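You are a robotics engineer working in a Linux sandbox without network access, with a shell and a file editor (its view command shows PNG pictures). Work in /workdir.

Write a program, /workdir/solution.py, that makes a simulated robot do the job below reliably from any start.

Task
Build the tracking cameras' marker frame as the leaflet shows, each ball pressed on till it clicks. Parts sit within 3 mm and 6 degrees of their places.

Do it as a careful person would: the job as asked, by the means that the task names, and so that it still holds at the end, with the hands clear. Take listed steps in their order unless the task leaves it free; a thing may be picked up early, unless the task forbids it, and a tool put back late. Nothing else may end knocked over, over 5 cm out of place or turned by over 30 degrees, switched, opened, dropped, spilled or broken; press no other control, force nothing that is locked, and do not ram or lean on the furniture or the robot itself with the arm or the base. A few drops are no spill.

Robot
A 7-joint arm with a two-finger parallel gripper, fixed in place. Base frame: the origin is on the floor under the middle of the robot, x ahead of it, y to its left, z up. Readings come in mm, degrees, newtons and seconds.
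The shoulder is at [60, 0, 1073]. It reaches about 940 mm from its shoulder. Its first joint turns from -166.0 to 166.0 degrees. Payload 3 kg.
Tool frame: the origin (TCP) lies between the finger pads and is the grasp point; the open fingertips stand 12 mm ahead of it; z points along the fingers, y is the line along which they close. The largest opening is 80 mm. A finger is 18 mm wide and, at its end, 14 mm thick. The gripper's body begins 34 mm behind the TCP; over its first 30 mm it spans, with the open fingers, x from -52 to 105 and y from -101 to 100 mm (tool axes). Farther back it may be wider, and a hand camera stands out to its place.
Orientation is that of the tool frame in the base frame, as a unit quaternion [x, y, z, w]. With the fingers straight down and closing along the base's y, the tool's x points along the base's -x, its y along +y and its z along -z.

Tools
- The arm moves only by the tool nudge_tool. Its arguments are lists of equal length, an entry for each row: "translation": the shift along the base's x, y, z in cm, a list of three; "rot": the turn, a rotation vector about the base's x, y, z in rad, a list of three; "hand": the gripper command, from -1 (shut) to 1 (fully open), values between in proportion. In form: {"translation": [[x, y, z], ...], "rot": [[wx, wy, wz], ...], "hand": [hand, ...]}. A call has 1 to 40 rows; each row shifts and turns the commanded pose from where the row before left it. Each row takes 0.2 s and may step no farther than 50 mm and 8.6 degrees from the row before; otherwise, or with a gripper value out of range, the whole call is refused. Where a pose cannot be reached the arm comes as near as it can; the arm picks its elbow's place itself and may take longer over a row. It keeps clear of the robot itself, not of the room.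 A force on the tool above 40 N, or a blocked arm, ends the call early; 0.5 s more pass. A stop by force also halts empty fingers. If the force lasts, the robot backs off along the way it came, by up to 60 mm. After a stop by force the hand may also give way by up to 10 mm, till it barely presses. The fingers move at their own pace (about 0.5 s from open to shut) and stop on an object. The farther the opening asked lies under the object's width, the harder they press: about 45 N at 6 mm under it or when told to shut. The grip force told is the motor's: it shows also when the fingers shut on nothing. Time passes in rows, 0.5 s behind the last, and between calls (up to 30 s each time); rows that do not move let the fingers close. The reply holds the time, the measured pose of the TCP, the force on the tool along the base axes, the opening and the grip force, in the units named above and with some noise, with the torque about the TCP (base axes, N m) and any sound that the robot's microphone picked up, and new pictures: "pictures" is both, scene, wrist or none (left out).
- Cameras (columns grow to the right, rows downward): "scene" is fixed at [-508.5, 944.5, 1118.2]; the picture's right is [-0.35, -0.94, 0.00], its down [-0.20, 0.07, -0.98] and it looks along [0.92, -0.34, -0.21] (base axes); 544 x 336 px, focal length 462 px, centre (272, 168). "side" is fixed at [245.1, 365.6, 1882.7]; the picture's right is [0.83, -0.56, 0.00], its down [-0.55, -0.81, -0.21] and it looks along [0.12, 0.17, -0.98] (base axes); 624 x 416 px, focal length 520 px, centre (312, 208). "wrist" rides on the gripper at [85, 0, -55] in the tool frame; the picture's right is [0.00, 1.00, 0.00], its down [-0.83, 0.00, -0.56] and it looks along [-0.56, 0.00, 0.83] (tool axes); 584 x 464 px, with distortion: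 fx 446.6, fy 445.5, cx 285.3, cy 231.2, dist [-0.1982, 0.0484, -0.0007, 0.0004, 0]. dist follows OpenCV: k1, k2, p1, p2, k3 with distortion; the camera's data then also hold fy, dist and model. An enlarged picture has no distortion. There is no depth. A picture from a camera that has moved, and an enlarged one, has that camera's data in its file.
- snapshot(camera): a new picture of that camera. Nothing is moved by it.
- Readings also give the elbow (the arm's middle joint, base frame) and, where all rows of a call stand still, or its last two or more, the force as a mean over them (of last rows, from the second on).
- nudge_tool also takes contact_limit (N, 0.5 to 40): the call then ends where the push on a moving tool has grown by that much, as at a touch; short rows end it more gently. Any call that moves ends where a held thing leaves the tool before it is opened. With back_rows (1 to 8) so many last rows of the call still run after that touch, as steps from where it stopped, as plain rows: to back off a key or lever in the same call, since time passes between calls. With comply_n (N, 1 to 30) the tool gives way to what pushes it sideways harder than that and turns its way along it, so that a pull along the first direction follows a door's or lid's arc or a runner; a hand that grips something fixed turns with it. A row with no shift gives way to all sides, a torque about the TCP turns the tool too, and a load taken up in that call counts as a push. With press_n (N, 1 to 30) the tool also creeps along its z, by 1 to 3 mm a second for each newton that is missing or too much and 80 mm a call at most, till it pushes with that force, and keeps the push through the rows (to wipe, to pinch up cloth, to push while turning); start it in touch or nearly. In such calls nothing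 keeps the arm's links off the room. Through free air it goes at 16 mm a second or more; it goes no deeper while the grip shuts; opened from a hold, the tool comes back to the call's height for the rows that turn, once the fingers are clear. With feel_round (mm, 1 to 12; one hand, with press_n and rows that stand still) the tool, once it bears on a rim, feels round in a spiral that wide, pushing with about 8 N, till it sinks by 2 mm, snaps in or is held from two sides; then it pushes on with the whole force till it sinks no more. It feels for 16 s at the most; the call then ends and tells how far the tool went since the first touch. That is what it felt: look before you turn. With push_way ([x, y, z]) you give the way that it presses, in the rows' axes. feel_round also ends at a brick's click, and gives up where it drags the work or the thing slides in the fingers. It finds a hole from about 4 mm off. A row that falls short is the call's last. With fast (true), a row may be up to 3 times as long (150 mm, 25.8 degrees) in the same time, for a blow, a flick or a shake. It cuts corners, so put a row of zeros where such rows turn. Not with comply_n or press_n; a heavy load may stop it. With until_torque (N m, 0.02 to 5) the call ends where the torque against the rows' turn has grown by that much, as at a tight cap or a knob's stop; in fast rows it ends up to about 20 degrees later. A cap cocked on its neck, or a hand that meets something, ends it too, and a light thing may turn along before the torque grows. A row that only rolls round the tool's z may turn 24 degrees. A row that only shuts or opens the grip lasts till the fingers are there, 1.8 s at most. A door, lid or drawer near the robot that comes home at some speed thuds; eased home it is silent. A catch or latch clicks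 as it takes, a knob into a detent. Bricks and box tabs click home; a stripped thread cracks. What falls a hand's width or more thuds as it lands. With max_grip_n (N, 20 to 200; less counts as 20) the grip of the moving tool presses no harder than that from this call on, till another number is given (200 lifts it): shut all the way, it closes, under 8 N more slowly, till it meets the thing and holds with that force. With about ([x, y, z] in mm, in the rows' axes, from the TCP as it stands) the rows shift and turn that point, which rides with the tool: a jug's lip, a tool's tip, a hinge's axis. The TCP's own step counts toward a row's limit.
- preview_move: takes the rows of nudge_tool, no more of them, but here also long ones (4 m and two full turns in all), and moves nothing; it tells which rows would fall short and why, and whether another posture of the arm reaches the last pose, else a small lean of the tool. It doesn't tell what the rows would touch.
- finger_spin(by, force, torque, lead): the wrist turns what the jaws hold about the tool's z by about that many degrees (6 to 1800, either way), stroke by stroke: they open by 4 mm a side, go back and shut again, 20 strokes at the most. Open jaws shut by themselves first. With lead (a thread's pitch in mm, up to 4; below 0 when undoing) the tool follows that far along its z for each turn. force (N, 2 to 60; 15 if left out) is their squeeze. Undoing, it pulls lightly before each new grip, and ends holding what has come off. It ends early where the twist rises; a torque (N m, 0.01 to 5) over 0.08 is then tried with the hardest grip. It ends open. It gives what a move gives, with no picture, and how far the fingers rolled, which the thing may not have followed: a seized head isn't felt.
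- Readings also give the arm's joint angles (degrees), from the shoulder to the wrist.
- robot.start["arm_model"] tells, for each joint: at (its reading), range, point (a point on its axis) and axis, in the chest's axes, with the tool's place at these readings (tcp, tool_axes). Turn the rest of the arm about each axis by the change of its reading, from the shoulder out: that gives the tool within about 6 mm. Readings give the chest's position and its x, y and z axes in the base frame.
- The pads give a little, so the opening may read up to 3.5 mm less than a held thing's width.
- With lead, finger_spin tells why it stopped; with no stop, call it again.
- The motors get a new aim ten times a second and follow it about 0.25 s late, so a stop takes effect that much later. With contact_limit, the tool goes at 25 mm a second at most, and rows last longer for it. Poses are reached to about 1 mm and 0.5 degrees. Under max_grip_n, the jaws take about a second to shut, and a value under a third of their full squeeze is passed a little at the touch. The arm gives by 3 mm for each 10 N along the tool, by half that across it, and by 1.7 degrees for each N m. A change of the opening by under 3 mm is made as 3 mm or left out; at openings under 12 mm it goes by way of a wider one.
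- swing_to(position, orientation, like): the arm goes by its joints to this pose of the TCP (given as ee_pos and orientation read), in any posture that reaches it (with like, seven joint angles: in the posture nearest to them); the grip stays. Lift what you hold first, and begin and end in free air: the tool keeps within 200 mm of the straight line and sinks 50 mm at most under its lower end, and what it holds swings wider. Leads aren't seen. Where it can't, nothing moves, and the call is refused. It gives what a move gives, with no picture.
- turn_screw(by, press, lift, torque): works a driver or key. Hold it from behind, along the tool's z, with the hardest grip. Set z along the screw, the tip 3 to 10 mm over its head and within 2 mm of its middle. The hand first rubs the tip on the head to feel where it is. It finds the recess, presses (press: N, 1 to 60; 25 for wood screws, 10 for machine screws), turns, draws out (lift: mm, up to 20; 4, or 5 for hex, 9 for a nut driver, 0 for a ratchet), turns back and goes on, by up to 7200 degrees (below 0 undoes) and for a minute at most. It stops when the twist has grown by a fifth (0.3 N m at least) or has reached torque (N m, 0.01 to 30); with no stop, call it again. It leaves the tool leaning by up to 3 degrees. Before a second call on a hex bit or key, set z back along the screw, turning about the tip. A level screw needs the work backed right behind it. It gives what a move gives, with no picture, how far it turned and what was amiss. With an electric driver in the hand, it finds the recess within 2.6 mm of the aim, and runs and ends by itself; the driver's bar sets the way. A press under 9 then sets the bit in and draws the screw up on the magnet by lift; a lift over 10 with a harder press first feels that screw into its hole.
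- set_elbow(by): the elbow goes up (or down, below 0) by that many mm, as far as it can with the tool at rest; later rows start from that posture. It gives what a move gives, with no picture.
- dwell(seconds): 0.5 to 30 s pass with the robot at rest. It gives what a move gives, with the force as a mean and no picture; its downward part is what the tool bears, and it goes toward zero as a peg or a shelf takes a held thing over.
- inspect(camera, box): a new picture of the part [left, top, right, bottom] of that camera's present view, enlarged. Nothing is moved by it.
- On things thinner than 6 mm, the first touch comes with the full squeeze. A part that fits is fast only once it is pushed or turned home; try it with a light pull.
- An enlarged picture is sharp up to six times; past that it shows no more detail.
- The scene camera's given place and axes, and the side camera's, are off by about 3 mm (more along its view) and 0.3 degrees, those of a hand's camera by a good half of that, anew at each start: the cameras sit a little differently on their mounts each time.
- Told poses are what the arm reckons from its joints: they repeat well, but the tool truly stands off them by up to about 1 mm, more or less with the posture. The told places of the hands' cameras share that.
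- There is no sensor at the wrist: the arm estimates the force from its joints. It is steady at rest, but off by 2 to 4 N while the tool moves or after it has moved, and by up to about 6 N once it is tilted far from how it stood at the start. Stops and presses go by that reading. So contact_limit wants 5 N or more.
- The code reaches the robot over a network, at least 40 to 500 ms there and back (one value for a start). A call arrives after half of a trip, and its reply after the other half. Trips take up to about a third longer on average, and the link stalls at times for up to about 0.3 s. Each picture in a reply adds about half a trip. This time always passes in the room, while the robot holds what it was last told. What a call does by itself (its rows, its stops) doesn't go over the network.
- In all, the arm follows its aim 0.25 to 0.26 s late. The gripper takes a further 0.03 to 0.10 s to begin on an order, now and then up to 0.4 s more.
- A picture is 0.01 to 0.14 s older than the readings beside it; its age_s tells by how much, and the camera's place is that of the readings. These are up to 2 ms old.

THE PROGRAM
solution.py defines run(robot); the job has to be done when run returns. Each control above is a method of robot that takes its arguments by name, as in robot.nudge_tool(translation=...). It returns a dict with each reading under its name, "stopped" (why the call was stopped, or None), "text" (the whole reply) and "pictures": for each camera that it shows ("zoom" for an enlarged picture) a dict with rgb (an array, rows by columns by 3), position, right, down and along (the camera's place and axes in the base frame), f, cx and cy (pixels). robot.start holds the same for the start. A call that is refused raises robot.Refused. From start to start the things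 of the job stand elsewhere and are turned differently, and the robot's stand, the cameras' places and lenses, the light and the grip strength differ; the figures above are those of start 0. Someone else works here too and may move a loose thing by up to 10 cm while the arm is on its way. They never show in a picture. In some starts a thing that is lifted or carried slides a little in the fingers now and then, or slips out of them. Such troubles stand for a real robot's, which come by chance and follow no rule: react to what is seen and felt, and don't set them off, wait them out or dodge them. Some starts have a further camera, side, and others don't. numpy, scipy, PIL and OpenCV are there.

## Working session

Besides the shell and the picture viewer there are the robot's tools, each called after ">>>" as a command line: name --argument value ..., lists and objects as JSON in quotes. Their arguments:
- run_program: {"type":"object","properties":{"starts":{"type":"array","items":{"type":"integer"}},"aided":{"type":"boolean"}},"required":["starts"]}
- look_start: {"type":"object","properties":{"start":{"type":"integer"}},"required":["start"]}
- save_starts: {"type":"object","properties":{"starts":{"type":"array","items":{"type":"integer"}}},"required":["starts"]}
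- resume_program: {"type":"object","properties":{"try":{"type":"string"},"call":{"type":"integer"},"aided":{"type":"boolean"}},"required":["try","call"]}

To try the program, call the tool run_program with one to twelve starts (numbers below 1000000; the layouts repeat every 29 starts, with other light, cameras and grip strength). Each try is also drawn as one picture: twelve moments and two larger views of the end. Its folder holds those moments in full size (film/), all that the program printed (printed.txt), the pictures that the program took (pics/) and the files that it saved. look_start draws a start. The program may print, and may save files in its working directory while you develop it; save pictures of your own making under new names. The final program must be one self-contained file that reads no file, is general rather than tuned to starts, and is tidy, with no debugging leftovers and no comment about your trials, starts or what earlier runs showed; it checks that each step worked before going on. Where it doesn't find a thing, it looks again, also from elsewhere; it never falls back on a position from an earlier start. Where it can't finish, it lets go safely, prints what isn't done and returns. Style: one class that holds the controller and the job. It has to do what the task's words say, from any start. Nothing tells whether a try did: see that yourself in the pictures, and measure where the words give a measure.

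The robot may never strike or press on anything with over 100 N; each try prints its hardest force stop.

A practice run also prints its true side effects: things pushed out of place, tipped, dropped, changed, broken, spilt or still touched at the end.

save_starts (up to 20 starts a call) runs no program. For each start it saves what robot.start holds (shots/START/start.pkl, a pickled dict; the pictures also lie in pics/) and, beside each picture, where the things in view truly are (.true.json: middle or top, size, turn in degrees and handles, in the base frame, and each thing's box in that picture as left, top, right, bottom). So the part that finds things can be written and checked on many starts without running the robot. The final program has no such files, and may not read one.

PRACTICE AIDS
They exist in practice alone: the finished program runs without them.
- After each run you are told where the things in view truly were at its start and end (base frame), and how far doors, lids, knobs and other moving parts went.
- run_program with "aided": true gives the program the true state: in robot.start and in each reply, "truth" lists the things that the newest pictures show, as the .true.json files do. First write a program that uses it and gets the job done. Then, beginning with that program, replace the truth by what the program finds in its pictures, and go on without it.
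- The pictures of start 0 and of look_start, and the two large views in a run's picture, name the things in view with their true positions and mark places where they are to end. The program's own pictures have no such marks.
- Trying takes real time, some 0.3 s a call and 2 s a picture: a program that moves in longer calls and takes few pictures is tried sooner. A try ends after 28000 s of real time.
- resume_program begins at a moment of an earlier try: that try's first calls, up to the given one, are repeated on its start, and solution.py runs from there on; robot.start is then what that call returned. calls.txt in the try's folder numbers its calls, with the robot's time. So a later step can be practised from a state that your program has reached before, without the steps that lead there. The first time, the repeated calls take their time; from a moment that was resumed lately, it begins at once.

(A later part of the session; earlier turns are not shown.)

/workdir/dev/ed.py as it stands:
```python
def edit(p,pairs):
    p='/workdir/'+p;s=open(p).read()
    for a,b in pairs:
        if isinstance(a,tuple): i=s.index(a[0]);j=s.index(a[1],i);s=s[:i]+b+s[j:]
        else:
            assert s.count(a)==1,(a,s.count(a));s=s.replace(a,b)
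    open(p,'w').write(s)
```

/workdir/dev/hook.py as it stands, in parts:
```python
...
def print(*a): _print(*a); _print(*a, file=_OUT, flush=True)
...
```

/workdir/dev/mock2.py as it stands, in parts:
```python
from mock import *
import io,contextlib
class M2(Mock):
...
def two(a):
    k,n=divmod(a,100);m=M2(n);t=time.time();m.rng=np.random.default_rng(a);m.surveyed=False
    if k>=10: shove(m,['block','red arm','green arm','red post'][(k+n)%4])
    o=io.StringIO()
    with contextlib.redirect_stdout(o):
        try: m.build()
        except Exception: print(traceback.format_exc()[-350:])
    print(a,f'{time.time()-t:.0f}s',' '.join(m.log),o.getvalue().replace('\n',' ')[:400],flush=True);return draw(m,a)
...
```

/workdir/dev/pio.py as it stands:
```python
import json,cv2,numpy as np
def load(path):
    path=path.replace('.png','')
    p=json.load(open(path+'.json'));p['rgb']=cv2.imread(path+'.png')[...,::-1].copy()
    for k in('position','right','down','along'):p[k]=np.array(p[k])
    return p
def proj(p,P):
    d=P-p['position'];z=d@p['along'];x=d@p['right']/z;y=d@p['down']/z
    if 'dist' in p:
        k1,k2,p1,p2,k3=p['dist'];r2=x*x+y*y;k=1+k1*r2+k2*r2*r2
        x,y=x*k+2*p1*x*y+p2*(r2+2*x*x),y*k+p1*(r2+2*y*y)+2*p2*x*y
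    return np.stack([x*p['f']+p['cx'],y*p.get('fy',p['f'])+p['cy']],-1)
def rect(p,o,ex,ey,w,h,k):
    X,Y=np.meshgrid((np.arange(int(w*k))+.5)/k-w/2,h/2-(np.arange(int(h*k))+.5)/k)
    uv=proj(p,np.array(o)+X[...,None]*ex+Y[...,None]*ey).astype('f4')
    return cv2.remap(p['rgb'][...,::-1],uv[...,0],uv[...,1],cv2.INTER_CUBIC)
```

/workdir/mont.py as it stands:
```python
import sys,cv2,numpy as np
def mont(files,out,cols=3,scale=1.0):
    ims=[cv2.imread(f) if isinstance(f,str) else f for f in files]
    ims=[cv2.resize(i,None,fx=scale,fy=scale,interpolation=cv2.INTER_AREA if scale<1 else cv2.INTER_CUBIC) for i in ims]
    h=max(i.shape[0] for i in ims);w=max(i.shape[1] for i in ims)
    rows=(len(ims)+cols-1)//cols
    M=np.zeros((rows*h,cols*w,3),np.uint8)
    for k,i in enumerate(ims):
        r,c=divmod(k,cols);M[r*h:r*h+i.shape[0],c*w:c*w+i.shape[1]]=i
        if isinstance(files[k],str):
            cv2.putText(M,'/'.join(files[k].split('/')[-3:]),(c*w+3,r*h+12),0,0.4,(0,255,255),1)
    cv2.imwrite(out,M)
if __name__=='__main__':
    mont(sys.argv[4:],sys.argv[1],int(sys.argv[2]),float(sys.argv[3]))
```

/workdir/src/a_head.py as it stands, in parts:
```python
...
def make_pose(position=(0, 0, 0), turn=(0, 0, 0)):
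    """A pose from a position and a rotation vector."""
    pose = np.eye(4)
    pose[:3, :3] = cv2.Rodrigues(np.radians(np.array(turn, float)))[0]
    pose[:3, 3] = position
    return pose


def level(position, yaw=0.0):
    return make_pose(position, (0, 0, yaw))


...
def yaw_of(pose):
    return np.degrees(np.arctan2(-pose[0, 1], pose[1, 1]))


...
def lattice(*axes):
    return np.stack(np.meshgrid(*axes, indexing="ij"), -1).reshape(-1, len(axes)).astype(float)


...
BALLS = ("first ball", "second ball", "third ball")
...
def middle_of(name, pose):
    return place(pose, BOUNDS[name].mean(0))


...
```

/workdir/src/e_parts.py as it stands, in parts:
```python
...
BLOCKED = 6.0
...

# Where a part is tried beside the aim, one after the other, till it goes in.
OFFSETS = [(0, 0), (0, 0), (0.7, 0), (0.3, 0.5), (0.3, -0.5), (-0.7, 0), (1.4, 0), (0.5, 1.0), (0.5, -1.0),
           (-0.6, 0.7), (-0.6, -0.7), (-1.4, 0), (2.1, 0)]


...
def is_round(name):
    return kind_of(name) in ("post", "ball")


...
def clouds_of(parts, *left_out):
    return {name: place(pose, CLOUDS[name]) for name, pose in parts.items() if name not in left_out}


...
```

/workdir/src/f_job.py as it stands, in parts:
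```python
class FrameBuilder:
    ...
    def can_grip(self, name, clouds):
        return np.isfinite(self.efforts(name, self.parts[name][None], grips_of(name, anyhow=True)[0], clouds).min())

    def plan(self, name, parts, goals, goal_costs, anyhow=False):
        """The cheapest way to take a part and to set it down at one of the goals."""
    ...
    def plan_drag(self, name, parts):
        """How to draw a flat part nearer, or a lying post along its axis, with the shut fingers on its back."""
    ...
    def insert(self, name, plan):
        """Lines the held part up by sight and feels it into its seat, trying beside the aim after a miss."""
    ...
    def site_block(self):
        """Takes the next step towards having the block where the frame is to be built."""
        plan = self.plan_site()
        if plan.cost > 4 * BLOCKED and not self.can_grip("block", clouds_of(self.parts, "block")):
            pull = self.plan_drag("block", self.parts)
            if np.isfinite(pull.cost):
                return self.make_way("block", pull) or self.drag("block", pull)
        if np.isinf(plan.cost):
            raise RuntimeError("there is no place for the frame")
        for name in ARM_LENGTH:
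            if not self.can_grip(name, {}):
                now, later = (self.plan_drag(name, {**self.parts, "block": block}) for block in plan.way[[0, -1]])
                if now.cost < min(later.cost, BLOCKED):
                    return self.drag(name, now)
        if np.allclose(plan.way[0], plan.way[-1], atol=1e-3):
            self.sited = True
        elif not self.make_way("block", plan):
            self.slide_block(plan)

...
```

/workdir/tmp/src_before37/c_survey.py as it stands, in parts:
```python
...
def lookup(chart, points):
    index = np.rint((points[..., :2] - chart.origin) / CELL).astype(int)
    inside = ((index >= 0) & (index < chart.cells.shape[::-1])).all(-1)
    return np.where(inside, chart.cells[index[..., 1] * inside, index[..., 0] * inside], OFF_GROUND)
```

```bash
cd /workdir/dev && cat z3.py; python - <<'E'
from off import *
for s in (26,3,16,19):
  L=pickle.load(open(f'/workdir/runs/039_start{s}/log.pkl','rb'))['log']
  print('==',s)
  last=None
  for i,e in enumerate(L):
    if e['held'] and is_round(e['held']) and len(e['notes'])==2 and e['truth']:
        (_,a,A,_),(_,b,B,_)=e['notes'];T=e['tool']
        def tr(n,P):
            c=[t for t in e['truth'] if t['name']==({'block':'corner block'}.get(n,'marker ball' if n in BALLS else n))]
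            if not c: return np.full(3,np.nan)
            t=min(c,key=lambda t:np.linalg.norm(t['centre']-middle_of(n,P)));return middle_of(n,P)-np.array(t['centre'])
        R=level((0,0,0),yaw_of(T@make_pose(turn=(180,0,0))))[:3,:3]
        ea,eb=tr(a,A)@R,tr(b,B)@R
        cnt=cnt+1 if last==a else 0;last=a
        if cnt in(2,3,6): print(i,a,ea,b,eb,'rel',ea-eb)
print(e['truth'][:1])
E
```

```text
from off import *
ims=[];C={}
for a in sys.argv[1:]:
    r,i=a.split(':');L=C.setdefault(r,runlog(r));e=L[int(i)-1];n=e['held'];v=vw(e)
    P=[x[2] for x in e['notes'] if x[0]=='grip'] or [e['parts'][n]]
    im=show(v,[(n,P[0])],e['parts'],1)[130:,150:510].copy();cv2.putText(im,a[-7:],(10,30),0,.8,(255,0,255),2);ims.append(im)
mont(ims,'/workdir/tmp/a.png',3,1.1)
== 26
70 blue post [-0.03  0.21  1.17] block [-0.58 -0.63  0.97] rel [0.55 0.84 0.21]
71 blue post [-0.65  0.05  1.25] block [-0.74 -0.62  0.97] rel [0.09 0.67 0.28]
74 blue post [-0.96 -0.02  0.63] block [-0.63 -0.75  0.97] rel [-0.34  0.74 -0.33]
80 green post [0.29 0.08 0.96] green arm [-0.19 -0.34  0.97] rel [ 0.48  0.42 -0.01]
86 red post [-0.14  0.77  0.18] red arm [-0.49 -0.34  0.97] rel [ 0.34  1.11 -0.79]
92 first ball [-0.63 -0.38  1.25] blue post [-0.42 -0.6   1.47] rel [-0.21  0.22 -0.22]
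93 first ball [-0.84 -0.48  0.86] blue post [-0.33 -0.61  1.47] rel [-0.51  0.14 -0.61]
96 first ball [-1.18 -0.87  1.16] blue post [-0.21 -0.59  1.47] rel [-0.97 -0.27 -0.31]
103 second ball [-0.53 -0.3   1.  ] green post [-0.7  -0.34  1.47] rel [ 0.17  0.03 -0.47]
104 second ball [-0.52  0.06  1.3 ] green post [-0.5  -0.17  1.47] rel [-0.02  0.23 -0.17]
107 second ball [-0.53 -0.85  1.31] green post [-0.54 -0.4   1.47] rel [ 0.   -0.46 -0.16]
114 third ball [-0.11 -0.38  1.04] red post [-0.64  0.01  0.97] rel [ 0.54 -0.38  0.07]
115 third ball [-0.51 -0.74  1.54] red post [-0.74 -0.86  0.97] rel [0.23 0.12 0.57]
118 third ball [-0.69  0.    1.7 ] red post [-0.48 -0.71  0.97] rel [-0.21  0.71  0.73]
== 3
70 blue post [-1.81 -0.2   1.88] block [-1.86 -0.44  2.21] rel [ 0.06  0.24 -0.33]
71 blue post [-1.3  -0.67  2.26] block [-1.72 -0.62  2.21] rel [ 0.42 -0.05  0.05]
77 green post [-1.75 -0.14  2.56] green arm [-1.47 -0.04  2.21] rel [-0.28 -0.1   0.35]
83 red post [0.27 0.73 1.89] red arm [ 0.98 -0.43  2.21] rel [-0.7   1.16 -0.32]
89 first ball [ 0.61 -0.04  2.43] blue post [ 1.01 -0.44  2.71] rel [-0.4   0.39 -0.28]
95 second ball [0.71 0.55 2.57] green post [0.46 0.57 2.71] rel [ 0.25 -0.03 -0.14]
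101 third ball [ 0.06 -0.51  1.75] red post [ 0.7  -0.37  2.21] rel [-0.64 -0.13 -0.47]
== 16
70 blue post [-0.48  0.23 -0.13] block [-0.51  1.   -0.17] rel [ 0.03 -0.77  0.05]
76 green post [ 0.17  0.9  -0.63] green arm [ 0.12  1.06 -0.17] rel [ 0.05 -0.17 -0.46]
82 red post [-0.57  1.04 -0.26] red arm [-0.12  0.47 -0.17] rel [-0.45  0.57 -0.08]
88 first ball [-0.6   0.03  0.64] blue post [0.24 0.18 0.33] rel [-0.84 -0.15  0.32]
94 second ball [0.45 0.58 0.21] green post [-0.19  1.32  0.33] rel [ 0.64 -0.73 -0.11]
100 third ball [0.25 0.06 0.79] red post [ 0.04  0.26 -0.17] rel [ 0.21 -0.2   0.97]
== 19
71 blue post [-0.72  0.23 -0.3 ] block [-0.96  0.43 -0.47] rel [ 0.24 -0.21  0.17]
77 green post [-1.12  0.11 -0.75] green arm [-0.54  0.6  -0.47] rel [-0.58 -0.49 -0.28]
83 red post [-0.92  1.62 -1.2 ] red arm [-0.31 -0.24 -0.47] rel [-0.6   1.86 -0.73]
89 first ball [-1.07  0.37 -0.22] blue post [-0.75 -0.18  0.03] rel [-0.32  0.55 -0.25]
90 first ball [-1.54  0.41  0.1 ] blue post [-0.85 -0.07  0.03] rel [-0.68  0.49  0.07]
96 second ball [-0.76 -0.48 -0.34] green post [-0.57 -0.29  0.03] rel [-0.19 -0.2  -0.37]
97 second ball [-1.01 -0.5  -0.4 ] green post [-0.66 -0.47  0.03] rel [-0.35 -0.03 -0.43]
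103 third ball [-1.38  0.29 -1.11] red post [-1.19 -0.6  -0.47] rel [-0.19  0.88 -0.64]
[{'name': 'corner block', 'centre': [339.0, 703.0, 784.0], 'size': [80.0, 80.0, 20.0], 'yaw': 166.0, 'tilt': 0, 'foot_top_z': [774.0, 794.0]}]
```

```bash
cd /workdir && python - <<'E'
import sys
sys.path.insert(0,'dev')
from ed import edit
edit('src/e_parts.py',[
('''# Where a part is tried beside the aim, one after the other, till it goes in.
OFFSETS = [(0, 0), (0, 0), (0.7, 0), (0.3, 0.5), (0.3, -0.5), (-0.7, 0), (1.4, 0), (0.5, 1.0), (0.5, -1.0),
           (-0.6, 0.7), (-0.6, -0.7), (-1.4, 0), (2.1, 0)]
''','''# Where a part is tried till it goes in: twice at the aim, then on a honeycomb round it, from the middle outwards.
HONEYCOMB = lattice(range(-4, 5), range(-3, 4)) @ [[0.7, 0], [0.35, 0.6]]
OFFSETS = [(0, 0), *sorted(HONEYCOMB, key=lambda offset: np.hypot(offset[0], 1.3 * offset[1]))[:29]]
'''),
])
E
./build.sh && awk 'length>120' src/*.py; cd dev; python -c "
from off import *
print([tuple(np.round(o,2).tolist()) for o in OFFSETS])"; timeout 500 python mock2.py 1319 1719 1203 2>&1 | cut -c1-400
```

```text
1908 solution.py
[(0, 0), (0.0, 0.0), (-0.7, 0.0), (0.7, 0.0), (-0.35, 0.6), (-0.35, -0.6), (0.35, 0.6), (0.35, -0.6), (-1.05, 0.6), (-1.05, -0.6), (1.05, 0.6), (1.05, -0.6), (-1.4, 0.0), (1.4, 0.0), (0.0, 1.2), (0.0, -1.2), (-0.7, 1.2), (-0.7, -1.2), (0.7, 1.2), (0.7, -1.2), (-1.75, 0.6), (1.75, -0.6), (-1.75, -0.6), (1.75, 0.6), (-1.4, 1.2), (-1.4, -1.2), (1.4, 1.2), (1.4, -1.2), (-2.1, 0.0), (2.1, 0.0)]
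1719 67s <block> S DRAG block:0.2/t20 S DRAG block:0.2/t20 S block:12.3/t0 redarm:0.7/t10 greena:0.9/t10 bluepo:0.1/t10 greenp:0.0/t10 redpos:2.4/t30 firstb:0.8/t10 second:0.6/t10 thirdb:0.8/t10 views2 0.3 0.7 The frame is built. 
1203 27s <red post> S block:7.2/t0 redarm:0.8/t22 greena:0.8/t10 bluepo:0.1/t10 greenp:0.0/t10 redpos:0.7/t10 firstb:0.6/t10 second:0.7/t10 thirdb:0.8/t10 views2 0.4 0.7 The frame is built. 
1319 338s <block> S DRAG block:0.2/t20 S S S S S S S SHORT S SHORT S SHORT S SHORT S SHORT S SHORT S SHORT S SHORT S SHORT S SHORT Setback: there is no place for the frame. Setback: there is no place for the frame. Setback: there is no place for the frame. Setback: there is no place for the frame. Setback: there is no place for the frame. Setback: there is no place for the frame. Setback: there is
```

```bash
cd /workdir && python - <<'E'
import sys
sys.path.insert(0,'dev')
from ed import edit
edit('src/f_job.py',[
('''        if plan.cost > 4 * BLOCKED and not self.can_grip("block", clouds_of(self.parts, "block")):
            pull = self.plan_drag("block", self.parts)
            if np.isfinite(pull.cost):
''','''        stuck = not self.can_grip("block", clouds_of(self.parts, "block"))
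        if np.isinf(plan.cost) or stuck and plan.cost > 4 * BLOCKED:
            pull = self.plan_drag("block", self.parts)
            if np.isfinite(pull.cost) and lookup(self.ground, pull.way[-1][:3, 3]) > 30:
'''),
])
E
./build.sh; cd dev; sed -i "s/if k>=10: shove(m,\['block','red arm','green arm','red post'\]\[(k+n)%4\])/if k>=10: shove(m,os.environ.get('WHO') or ['block','red arm','green arm','red post'][(k+n)%4])/; s/^import io,contextlib/import io,contextlib,os/" mock2.py; WHO=block timeout 575 python mock2.py 1319 1819 1919 3119 1103 1203 1606 3420 1026 1528 3616 3306 2>&1 | cut -c1-330
```

```text
1909 solution.py
1819 49s <block> S DRAG block:0.1/t20 S block:12.9/t0 redarm:0.7/t10 greena:0.9/t10 bluepo:0.1/t10 greenp:0.0/t10 redpos:2.5/t30 firstb:0.8/t10 second:0.6/t10 thirdb:0.8/t10 views2 0.3 0.7 The frame is built. 
1319 70s <block> S DRAG block:0.2/t20 S DRAG block:0.2/t20 S block:12.2/t0 redarm:0.7/t10 greena:0.8/t10 bluepo:0.1/t10 greenp:0.0/t10 redpos:2.3/t30 firstb:0.9/t10 second:0.6/t10 thirdb:0.8/t10 views2 0.3 0.7 The frame is built. 
1919 47s <block> S DRAG block:0.2/t20 S block:12.8/t0 redarm:0.6/t10 greena:1.0/t10 bluepo:0.1/t10 greenp:0.0/t10 redpos:2.4/t30 firstb:0.8/t10 second:0.6/t10 thirdb:0.8/t10 views2 0.3 0.7 The frame is built. 
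3119 67s <block> S DRAG block:0.3/t35 S DRAG block:0.1/t20 S block:12.8/t0 redarm:0.5/t10 greena:1.1/t10 bluepo:0.1/t10 greenp:0.0/t10 redpos:2.4/t30 firstb:0.8/t10 second:0.6/t10 thirdb:0.8/t10 views2 0.3 0.7 The frame is built. 
1103 47s <block> S DRAG block:0.3/t20 S block:8.5/t18 redarm:1.2/t22 greena:0.7/t10 bluepo:0.1/t10 greenp:0.0/t10 redpos:0.4/t10 firstb:0.6/t10 second:0.8/t10 thirdb:0.8/t10 views2 0.6 0.7 The frame is built. 
1203 42s <block> S DRAG block:0.1/t20 S block:8.4/t18 redarm:1.1/t22 greena:0.7/t10 bluepo:0.1/t10 greenp:0.1/t10 redpos:0.4/t10 firstb:0.6/t10 second:0.9/t10 thirdb:0.8/t10 views2 0.7 0.7 The frame is built. 
3420 77s <block> S DRAG block:0.4/t35 S block:12.3/t0 DRAG greena:0.1/t20 S redarm:0.4/t10 greena:1.0/t0 bluepo:0.1/t10 greenp:0.0/t10 redpos:0.5/t10 firstb:0.6/t10 second:0.6/t10 thirdb:0.8/t10 views2 0.3 0.7 The frame is built. 
1606 150s <block> S DRAG block:0.2/t20 S DRAG greena:1.7/t35 S DRAG greena:0.5/t35 S DRAG greena:0.2/t20 S greena:0.3/t10 PARK block:20.7/t0 DRAG redarm:0.8/t35 S redarm:3.2/t-10 PARK redarm:1.6/t10 greena:0.5/t10 bluepo:0.4/t10 greenp:0.0/t10 redpos:0.5/t10 firstb:1.1/t10 second:0.6/t10 thirdb:0.9/t10 views2 0.3 0.7 SHORT The f
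1026 79s <block> S DRAG block:0.2/t20 S block:13.1/t0 DRAG greena:0.1/t20 S redarm:0.1/t10 greena:0.6/t10 bluepo:0.2/t10 greenp:0.0/t10 redpos:0.5/t10 firstb:0.6/t10 second:0.6/t10 thirdb:1.1/t10 views2 0.3 0.7 The frame is built. 
1528 110s <block> S DRAG block:0.2/t35 S DRAG block:0.2/t35 S block:11.7/t0 DRAG greena:0.3/t35 S greena:1.5/t10 PARK redarm:0.6/t10 greena:0.2/t10 bluepo:0.1/t10 greenp:0.0/t10 redpos:0.5/t10 firstb:0.6/t10 second:0.6/t10 thirdb:0.8/t10 views2 0.3 0.7 The frame is built. 
3616 79s <block> S DRAG block:0.1/t20 S block:12.4/t0 DRAG greena:0.2/t35 S redarm:0.5/t22 greena:0.7/t10 bluepo:0.1/t10 greenp:0.0/t10 redpos:1.2/t20 firstb:0.6/t10 second:0.6/t10 thirdb:0.8/t10 views2 0.3 0.7 The frame is built. 
3306 142s <block> S DRAG block:0.1/t20 S DRAG greena:1.9/t35 S block:30.3/t0 DRAG redarm:0.9/t35 S DRAG redarm:0.4/t20 S block:27.9/t0 DRAG greena:1.3/t35 S redarm:4.1/t22 greena:2.4/t0 bluepo:0.1/t10 greenp:1.7/t20 redpos:1.0/t10 firstb:0.7/t10 second:2.4/t20 thirdb:1.0/t10 views2 2.3 1.1 The frame is built. 
```

>>> run_program --starts '[157,158,159,160,161,162,163,164,165,166,167,168]'

```text
start 157: the program ran to its end; ended at 903 s after 562 calls; force stops 0; side effects: none; picture: runs/040_start157/film.png
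truly, at the start (base frame, mm): corner block middle [500.0, 427.0, 784.0], turned -162.0 degrees; red arm middle [356.0, 613.0, 784.0], turned -128.0 degrees; green arm middle [253.0, 754.0, 784.0], turned 91.0 degrees; green post middle [713.0, 438.0, 823.0], turned -64.0 degrees; blue post middle [737.0, 388.0, 838.0], turned -64.0 degrees; red post middle [479.0, 608.0, 805.0], turned -117.0 degrees; marker ball middle [708.0, 312.0, 811.0], turned -64.0 degrees; marker ball middle [683.0, 362.0, 811.0], turned -64.0 degrees; marker ball middle [659.0, 411.0, 811.0], turned -64.0 degrees
truly, at the end (base frame, mm): corner block middle [451.0, 465.0, 784.0], turned -47.0 degrees; red arm middle [525.0, 387.0, 784.0], turned -46.0 degrees; green arm middle [514.0, 524.0, 784.0], turned 43.0 degrees; green post middle [550.0, 557.0, 821.0], turned -60.0 degrees; blue post middle [452.0, 465.0, 836.0], turned -62.0 degrees; red post middle [572.0, 337.0, 809.0], turned -119.0 degrees; marker ball middle [572.0, 337.0, 849.0], turned -62.0 degrees; marker ball middle [550.0, 557.0, 874.0], turned -62.0 degrees; marker ball middle [452.0, 465.0, 904.0], turned -32.0 degrees; marker holder middle [710.0, 375.0, 788.0], turned -64.0 degrees; charging plug middle [595.0, 718.0, 778.0], turned 141.0 degrees
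Setback: the block has left the fingers.
Setback: the green arm is not where it was.
Setback: the green post has left the fingers.
The frame is built.
cpu 209

start 158: the program ran to its end; ended at 1022 s after 496 calls; force stops 0; side effects: none; picture: runs/040_start158/film.png
truly, at the start (base frame, mm): corner block middle [501.0, 402.0, 784.0], turned 86.0 degrees; red arm middle [236.0, 609.0, 784.0], turned -58.0 degrees; green arm middle [407.0, 574.0, 784.0], turned -11.0 degrees; green post middle [633.0, 387.0, 823.0], turned -46.0 degrees; blue post middle [671.0, 347.0, 838.0], turned -46.0 degrees; red post middle [616.0, 188.0, 805.0], turned 66.0 degrees; marker ball middle [666.0, 266.0, 811.0], turned -46.0 degrees; marker ball middle [627.0, 306.0, 811.0], turned -46.0 degrees; marker ball middle [589.0, 345.0, 811.0], turned -46.0 degrees; marker holder middle [649.0, 326.0, 788.0], turned -46.0 degrees; charging plug middle [595.0, 647.0, 778.0], turned 141.0 degrees
truly, at the end (base frame, mm): corner block middle [414.0, 448.0, 784.0], turned 31.0 degrees; red arm middle [506.0, 503.0, 784.0], turned 31.0 degrees; green arm middle [369.0, 523.0, 784.0], turned 121.0 degrees; green post middle [344.0, 565.0, 821.0], turned -44.0 degrees; blue post middle [414.0, 449.0, 836.0], turned -44.0 degrees; red post middle [566.0, 539.0, 809.0], turned -145.0 degrees; marker ball middle [344.0, 565.0, 874.0], turned -44.0 degrees; marker ball middle [566.0, 539.0, 849.0], turned -51.0 degrees; marker ball middle [414.0, 449.0, 904.0], turned -59.0 degrees; charging plug middle [595.0, 647.0, 778.0], turned 141.0 degrees; leaflet middle [418.0, 829.0, 907.0], turned -41.0 degrees; marker holder middle [649.0, 326.0, 788.0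], turned -46.0 degrees
Setback: the block has left the fingers.
Setback: the red post has left the fingers.
The frame is built.
cpu 201

start 159: the program ran to its end; ended at 744 s after 483 calls; force stops 0; side effects: none; picture: runs/040_start159/film.png
truly, at the start (base frame, mm): corner block middle [366.0, 633.0, 784.0], turned -70.0 degrees; red arm middle [112.0, 780.0, 784.0], turned -30.0 degrees; green arm middle [391.0, 771.0, 784.0], turned -43.0 degrees; green post middle [482.0, 492.0, 823.0], turned -27.0 degrees; blue post middle [531.0, 466.0, 838.0], turned -27.0 degrees; red post middle [621.0, 514.0, 805.0], turned -129.0 degrees; marker ball middle [552.0, 388.0, 811.0], turned -27.0 degrees; marker ball middle [503.0, 413.0, 811.0], turned -27.0 degrees; marker ball middle [455.0, 438.0, 811.0], turned -27.0 degrees; marker holder middle [517.0, 440.0, 788.0], turned -27.0 degrees
truly, at the end (base frame, mm): corner block middle [335.0, 573.0, 784.0], turned 2.0 degrees; red arm middle [442.0, 577.0, 784.0], turned 2.0 degrees; green arm middle [333.0, 659.0, 784.0], turned 92.0 degrees; green post middle [332.0, 709.0, 821.0], turned -29.0 degrees; blue post middle [335.0, 572.0, 836.0], turned -28.0 degrees; red post middle [511.0, 580.0, 809.0], turned -126.0 degrees; marker ball middle [332.0, 709.0, 874.0], turned 2.0 degrees; marker ball middle [335.0, 572.0, 904.0], turned -13.0 degrees; marker ball middle [511.0, 580.0, 849.0], turned -13.0 degrees; marker holder middle [517.0, 440.0, 788.0], turned -27.0 degrees; charging plug middle [524.0, 789.0, 778.0], turned 141.0 degrees
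Setback: the block is not where it was.
The frame is built.
cpu 169

start 160: the program ran to its end; ended at 768 s after 447 calls; force stops 0; side effects: none; picture: runs/040_start160/film.png
truly, at the start (base frame, mm): corner block middle [391.0, 605.0, 784.0], turned 20.0 degrees; red arm middle [111.0, 745.0, 784.0], turned 149.0 degrees; green arm middle [215.0, 572.0, 784.0], turned -70.0 degrees; green post middle [453.0, 489.0, 823.0], turned -28.0 degrees; blue post middle [501.0, 464.0, 838.0], turned -28.0 degrees; red post middle [313.0, 568.0, 805.0], turned 83.0 degrees; marker ball middle [522.0, 385.0, 811.0], turned -28.0 degrees; marker ball middle [473.0, 411.0, 811.0], turned -28.0 degrees; marker ball middle [425.0, 437.0, 811.0], turned -28.0 degrees; marker holder middle [487.0, 437.0, 788.0], turned -28.0 degrees
truly, at the end (base frame, mm): corner block middle [272.0, 705.0, 784.0], turned 165.0 degrees; red arm middle [169.0, 734.0, 784.0], turned 164.0 degrees; green arm middle [248.0, 621.0, 784.0], turned -106.0 degrees; green post middle [235.0, 574.0, 821.0], turned -30.0 degrees; blue post middle [271.0, 705.0, 836.0], turned -30.0 degrees; red post middle [102.0, 752.0, 809.0], turned -159.0 degrees; marker ball middle [271.0, 705.0, 904.0], turned -15.0 degrees; marker ball middle [235.0, 574.0, 874.0], turned -31.0 degrees; marker ball middle [102.0, 752.0, 849.0], turned -16.0 degrees; leaflet middle [296.0, 976.0, 907.0], turned -33.0 degrees; charging plug middle [453.0, 718.0, 778.0], turned 141.0 degrees
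The frame is built.
cpu 123

start 161: the program ran to its end; ended at 614 s after 446 calls; force stops 0; side effects: none; picture: runs/040_start161/film.png
truly, at the start (base frame, mm): corner block middle [413.0, 653.0, 784.0], turned 134.0 degrees; red arm middle [50.0, 430.0, 784.0], turned 7.0 degrees; green arm middle [99.0, 627.0, 784.0], turned -1.0 degrees; green post middle [484.0, 492.0, 823.0], turned 7.0 degrees; blue post middle [539.0, 498.0, 838.0], turned 7.0 degrees; red post middle [615.0, 624.0, 805.0], turned -107.0 degrees; marker ball middle [601.0, 445.0, 811.0], turned 7.0 degrees; marker ball middle [546.0, 439.0, 811.0], turned 7.0 degrees; marker ball middle [491.0, 432.0, 811.0], turned 7.0 degrees; leaflet middle [25.0, 800.0, 907.0], turned 7.0 degrees
truly, at the end (base frame, mm): corner block middle [276.0, 492.0, 784.0], turned 49.0 degrees; red arm middle [346.0, 572.0, 784.0], turned 49.0 degrees; green arm middle [209.0, 548.0, 784.0], turned 140.0 degrees; green post middle [172.0, 579.0, 821.0], turned 5.0 degrees; blue post middle [276.0, 491.0, 836.0], turned 4.0 degrees; red post middle [392.0, 623.0, 809.0], turned -178.0 degrees; marker ball middle [392.0, 623.0, 849.0], turned 4.0 degrees; marker ball middle [276.0, 491.0, 904.0], turned -27.0 degrees; marker ball middle [172.0, 579.0, 874.0], turned 4.0 degrees; charging plug middle [313.0, 728.0, 778.0], turned -174.0 degrees; leaflet middle [25.0, 800.0, 907.0], turned 7.0 degrees; marker holder middle [542.0, 469.0, 788.0], turned 7.0 degrees
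The frame is built.
cpu 119

start 162: the program ran to its end; ended at 735 s after 484 calls; force stops 0; side effects: none; picture: runs/040_start162/film.png
truly, at the start (base frame, mm): corner block middle [485.0, 531.0, 784.0], turned -81.0 degrees; red arm middle [190.0, 707.0, 784.0], turned -169.0 degrees; green arm middle [410.0, 646.0, 784.0], turned 141.0 degrees; green post middle [630.0, 305.0, 823.0], turned -59.0 degrees; blue post middle [658.0, 258.0, 838.0], turned -59.0 degrees; red post middle [609.0, 566.0, 805.0], turned -47.0 degrees; marker ball middle [635.0, 180.0, 811.0], turned -59.0 degrees; marker ball middle [607.0, 228.0, 811.0], turned -59.0 degrees; marker ball middle [579.0, 275.0, 811.0], turned -59.0 degrees; marker holder middle [633.0, 243.0, 788.0], turned -59.0 degrees; charging plug middle [594.0, 648.0, 778.0], turned 141.0 degrees
truly, at the end (base frame, mm): corner block middle [386.0, 489.0, 784.0], turned 7.0 degrees; red arm middle [492.0, 501.0, 784.0], turned 6.0 degrees; green arm middle [376.0, 576.0, 784.0], turned 97.0 degrees; green post middle [370.0, 625.0, 821.0], turned -54.0 degrees; blue post middle [386.0, 489.0, 836.0], turned -53.0 degrees; red post middle [560.0, 508.0, 809.0], turned 35.0 degrees; marker ball middle [560.0, 508.0, 849.0], turned -68.0 degrees; marker ball middle [370.0, 625.0, 874.0], turned -69.0 degrees; marker ball middle [386.0, 489.0, 904.0], turned -68.0 degrees; charging plug middle [594.0, 648.0, 778.0], turned 141.0 degrees; leaflet middle [444.0, 867.0, 907.0], turned -53.0 degrees
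Setback: the fingers did not meet the green arm.
The frame is built.
cpu 160

start 163: the program ran to its end; ended at 682 s after 462 calls; force stops 0; side effects: none; picture: runs/040_start163/film.png
truly, at the start (base frame, mm): corner block middle [418.0, 572.0, 784.0], turned 119.0 degrees; red arm middle [309.0, 726.0, 784.0], turned -67.0 degrees; green arm middle [261.0, 626.0, 784.0], turned -42.0 degrees; green post middle [545.0, 491.0, 823.0], turned -50.0 degrees; blue post middle [580.0, 449.0, 838.0], turned -50.0 degrees; red post middle [429.0, 313.0, 805.0], turned -120.0 degrees; marker ball middle [570.0, 368.0, 811.0], turned -50.0 degrees; marker ball middle [534.0, 410.0, 811.0], turned -50.0 degrees; marker ball middle [499.0, 452.0, 811.0], turned -50.0 degrees
truly, at the end (base frame, mm): corner block middle [417.0, 572.0, 784.0], turned 132.0 degrees; red arm middle [346.0, 652.0, 784.0], turned 132.0 degrees; green arm middle [353.0, 514.0, 784.0], turned -138.0 degrees; green post middle [317.0, 481.0, 821.0], turned -48.0 degrees; blue post middle [417.0, 572.0, 836.0], turned -48.0 degrees; red post middle [301.0, 703.0, 809.0], turned -93.0 degrees; marker ball middle [301.0, 703.0, 849.0], turned -36.0 degrees; marker ball middle [417.0, 572.0, 904.0], turned -63.0 degrees; marker ball middle [317.0, 481.0, 874.0], turned -63.0 degrees; charging plug middle [524.0, 648.0, 778.0], turned 141.0 degrees; leaflet middle [385.0, 910.0, 907.0], turned -50.0 degrees; marker holder middle [557.0, 429.0, 788.0], turned -50.0 degrees
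Setback: the green arm has left the fingers.
The frame is built.
cpu 168

start 164: the program ran to its end; ended at 646 s after 440 calls; force stops 0; side effects: none; picture: runs/040_start164/film.png
truly, at the start (base frame, mm): corner block middle [247.0, 740.0, 784.0], turned 79.0 degrees; red arm middle [419.0, 541.0, 784.0], turned 36.0 degrees; green arm middle [350.0, 631.0, 784.0], turned 25.0 degrees; green post middle [600.0, 409.0, 823.0], turned -22.0 degrees; blue post middle [651.0, 389.0, 838.0], turned -22.0 degrees; red post middle [606.0, 614.0, 805.0], turned 110.0 degrees; marker ball middle [680.0, 313.0, 811.0], turned -22.0 degrees; marker ball middle [629.0, 333.0, 811.0], turned -22.0 degrees; marker ball middle [578.0, 354.0, 811.0], turned -22.0 degrees; marker holder middle [640.0, 361.0, 788.0], turned -22.0 degrees
truly, at the end (base frame, mm): corner block middle [330.0, 718.0, 784.0], turned 165.0 degrees; red arm middle [227.0, 745.0, 784.0], turned 166.0 degrees; green arm middle [308.0, 633.0, 784.0], turned -105.0 degrees; green post middle [295.0, 585.0, 821.0], turned -15.0 degrees; blue post middle [330.0, 718.0, 836.0], turned -14.0 degrees; red post middle [160.0, 762.0, 809.0], turned 35.0 degrees; marker ball middle [160.0, 762.0, 849.0], turned -60.0 degrees; marker ball middle [295.0, 585.0, 874.0], turned -14.0 degrees; marker ball middle [330.0, 718.0, 904.0], turned 0.0 degrees; leaflet middle [456.0, 875.0, 907.0], turned -54.0 degrees
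The frame is built.
cpu 84

start 165: the program ran to its end; ended at 813 s after 488 calls; force stops 0; side effects: none; picture: runs/040_start165/film.png
truly, at the start (base frame, mm): corner block middle [343.0, 591.0, 784.0], turned 52.0 degrees; red arm middle [104.0, 724.0, 784.0], turned 104.0 degrees; green arm middle [275.0, 777.0, 784.0], turned 127.0 degrees; green post middle [583.0, 475.0, 823.0], turned -22.0 degrees; blue post middle [634.0, 455.0, 838.0], turned -22.0 degrees; red post middle [455.0, 624.0, 805.0], turned 180.0 degrees; marker ball middle [663.0, 378.0, 811.0], turned -22.0 degrees; marker ball middle [612.0, 399.0, 811.0], turned -22.0 degrees; marker ball middle [561.0, 420.0, 811.0], turned -22.0 degrees
truly, at the end (base frame, mm): corner block middle [282.0, 567.0, 784.0], turned -5.0 degrees; red arm middle [389.0, 559.0, 784.0], turned -5.0 degrees; green arm middle [290.0, 653.0, 784.0], turned 85.0 degrees; green post middle [294.0, 702.0, 821.0], turned -20.0 degrees; blue post middle [283.0, 567.0, 836.0], turned -20.0 degrees; red post middle [458.0, 553.0, 809.0], turned -170.0 degrees; marker ball middle [294.0, 702.0, 874.0], turned -5.0 degrees; marker ball middle [458.0, 553.0, 849.0], turned -5.0 degrees; marker ball middle [283.0, 567.0, 904.0], turned -5.0 degrees; charging plug middle [524.0, 718.0, 778.0], turned 141.0 degrees; leaflet middle [331.0, 947.0, 907.0], turned -45.0 degrees; marker holder middle [623.0, 427.0, 788.0], turned -22.0 degrees
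The frame is built.
cpu 136

start 166: the program ran to its end; ended at 724 s after 472 calls; force stops 0; side effects: none; picture: runs/040_start166/film.png
truly, at the start (base frame, mm): corner block middle [377.0, 353.0, 784.0], turned -103.0 degrees; red arm middle [91.0, 702.0, 784.0], turned 96.0 degrees; green arm middle [288.0, 569.0, 784.0], turned -163.0 degrees; green post middle [624.0, 367.0, 823.0], turned -53.0 degrees; blue post middle [657.0, 323.0, 838.0], turned -53.0 degrees; red post middle [465.0, 405.0, 805.0], turned 30.0 degrees; marker ball middle [642.0, 243.0, 811.0], turned -53.0 degrees; marker ball middle [609.0, 287.0, 811.0], turned -53.0 degrees; marker ball middle [576.0, 331.0, 811.0], turned -53.0 degrees; marker holder middle [633.0, 305.0, 788.0], turned -53.0 degrees
truly, at the end (base frame, mm): corner block middle [333.0, 454.0, 784.0], turned 16.0 degrees; red arm middle [436.0, 484.0, 784.0], turned 16.0 degrees; green arm middle [310.0, 538.0, 784.0], turned 106.0 degrees; green post middle [297.0, 585.0, 821.0], turned -60.0 degrees; blue post middle [333.0, 454.0, 836.0], turned -59.0 degrees; red post middle [502.0, 502.0, 809.0], turned 16.0 degrees; marker ball middle [297.0, 585.0, 874.0], turned -60.0 degrees; marker ball middle [502.0, 502.0, 849.0], turned -67.0 degrees; marker ball middle [333.0, 454.0, 904.0], turned -59.0 degrees; charging plug middle [524.0, 648.0, 778.0], turned 141.0 degrees; leaflet middle [354.0, 860.0, 907.0], turned -56.0 degrees; marker holder middle [633.0, 305.0, 788.0], turned -53.0 degrees
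The frame is built.
cpu 167

start 167: the program ran to its end; ended at 736 s after 506 calls; force stops 0; side effects: none; picture: runs/040_start167/film.png
truly, at the start (base frame, mm): corner block middle [383.0, 492.0, 784.0], turned -177.0 degrees; red arm middle [211.0, 663.0, 784.0], turned -42.0 degrees; green arm middle [291.0, 762.0, 784.0], turned 134.0 degrees; green post middle [560.0, 405.0, 823.0], turned -67.0 degrees; blue post middle [582.0, 354.0, 838.0], turned -67.0 degrees; red post middle [638.0, 198.0, 805.0], turned 148.0 degrees; marker ball middle [548.0, 280.0, 811.0], turned -67.0 degrees; marker ball middle [527.0, 331.0, 811.0], turned -67.0 degrees; marker ball middle [505.0, 381.0, 811.0], turned -67.0 degrees; marker holder middle [554.0, 342.0, 788.0], turned -67.0 degrees
truly, at the end (base frame, mm): corner block middle [372.0, 491.0, 784.0], turned 19.0 degrees; red arm middle [473.0, 526.0, 784.0], turned 19.0 degrees; green arm middle [344.0, 574.0, 784.0], turned 109.0 degrees; green post middle [328.0, 620.0, 821.0], turned -70.0 degrees; blue post middle [371.0, 491.0, 836.0], turned -71.0 degrees; red post middle [538.0, 548.0, 809.0], turned 152.0 degrees; marker ball middle [328.0, 620.0, 874.0], turned -71.0 degrees; marker ball middle [538.0, 548.0, 849.0], turned -70.0 degrees; marker ball middle [371.0, 491.0, 904.0], turned -71.0 degrees; charging plug middle [559.0, 683.0, 778.0], turned 141.0 degrees; marker holder middle [554.0, 342.0, 788.0], turned -67.0 degrees; leaflet middle [378.0, 936.0, 907.0], turned -54.0 degrees
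Setback: the block has left the fingers.
The frame is built.
cpu 170

start 168: the program ran to its end; ended at 1170 s after 681 calls; force stops 1, the hardest at 40 N; side effects: none; picture: runs/040_start168/film.png
truly, at the start (base frame, mm): corner block middle [606.0, 431.0, 784.0], turned 98.0 degrees; red arm middle [251.0, 639.0, 784.0], turned 112.0 degrees; green arm middle [324.0, 700.0, 784.0], turned -29.0 degrees; green post middle [755.0, 351.0, 823.0], turned -43.0 degrees; blue post middle [795.0, 314.0, 838.0], turned -43.0 degrees; red post middle [635.0, 247.0, 805.0], turned 73.0 degrees; marker ball middle [794.0, 232.0, 811.0], turned -43.0 degrees; marker ball middle [754.0, 270.0, 811.0], turned -43.0 degrees; marker ball middle [714.0, 308.0, 811.0], turned -43.0 degrees; marker holder middle [775.0, 292.0, 788.0], turned -43.0 degrees
truly, at the end (base frame, mm): corner block middle [467.0, 469.0, 784.0], turned -1.0 degrees; red arm middle [574.0, 468.0, 784.0], turned -1.0 degrees; green arm middle [469.0, 556.0, 784.0], turned 89.0 degrees; green post middle [470.0, 605.0, 821.0], turned -46.0 degrees; blue post middle [467.0, 469.0, 836.0], turned -45.0 degrees; red post middle [643.0, 467.0, 809.0], turned 42.0 degrees; marker ball middle [470.0, 605.0, 874.0], turned -43.0 degrees; marker ball middle [643.0, 467.0, 849.0], turned -50.0 degrees; marker ball middle [467.0, 469.0, 904.0], turned -89.0 degrees; charging plug middle [665.0, 648.0, 778.0], turned 141.0 degrees; leaflet middle [505.0, 862.0, 907.0], turned -36.0 degrees; marker holder middle [778.0, 292.0, 788.0], turned -43.0 degrees
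Setback: the green arm has left the fingers.
Setback: the first ball has left the fingers.
Setback: the hand was stopped on its way.
Setback: the hand was stopped on its way.
Setback: the third ball has left the fingers.
The frame is built.
cpu 274
```

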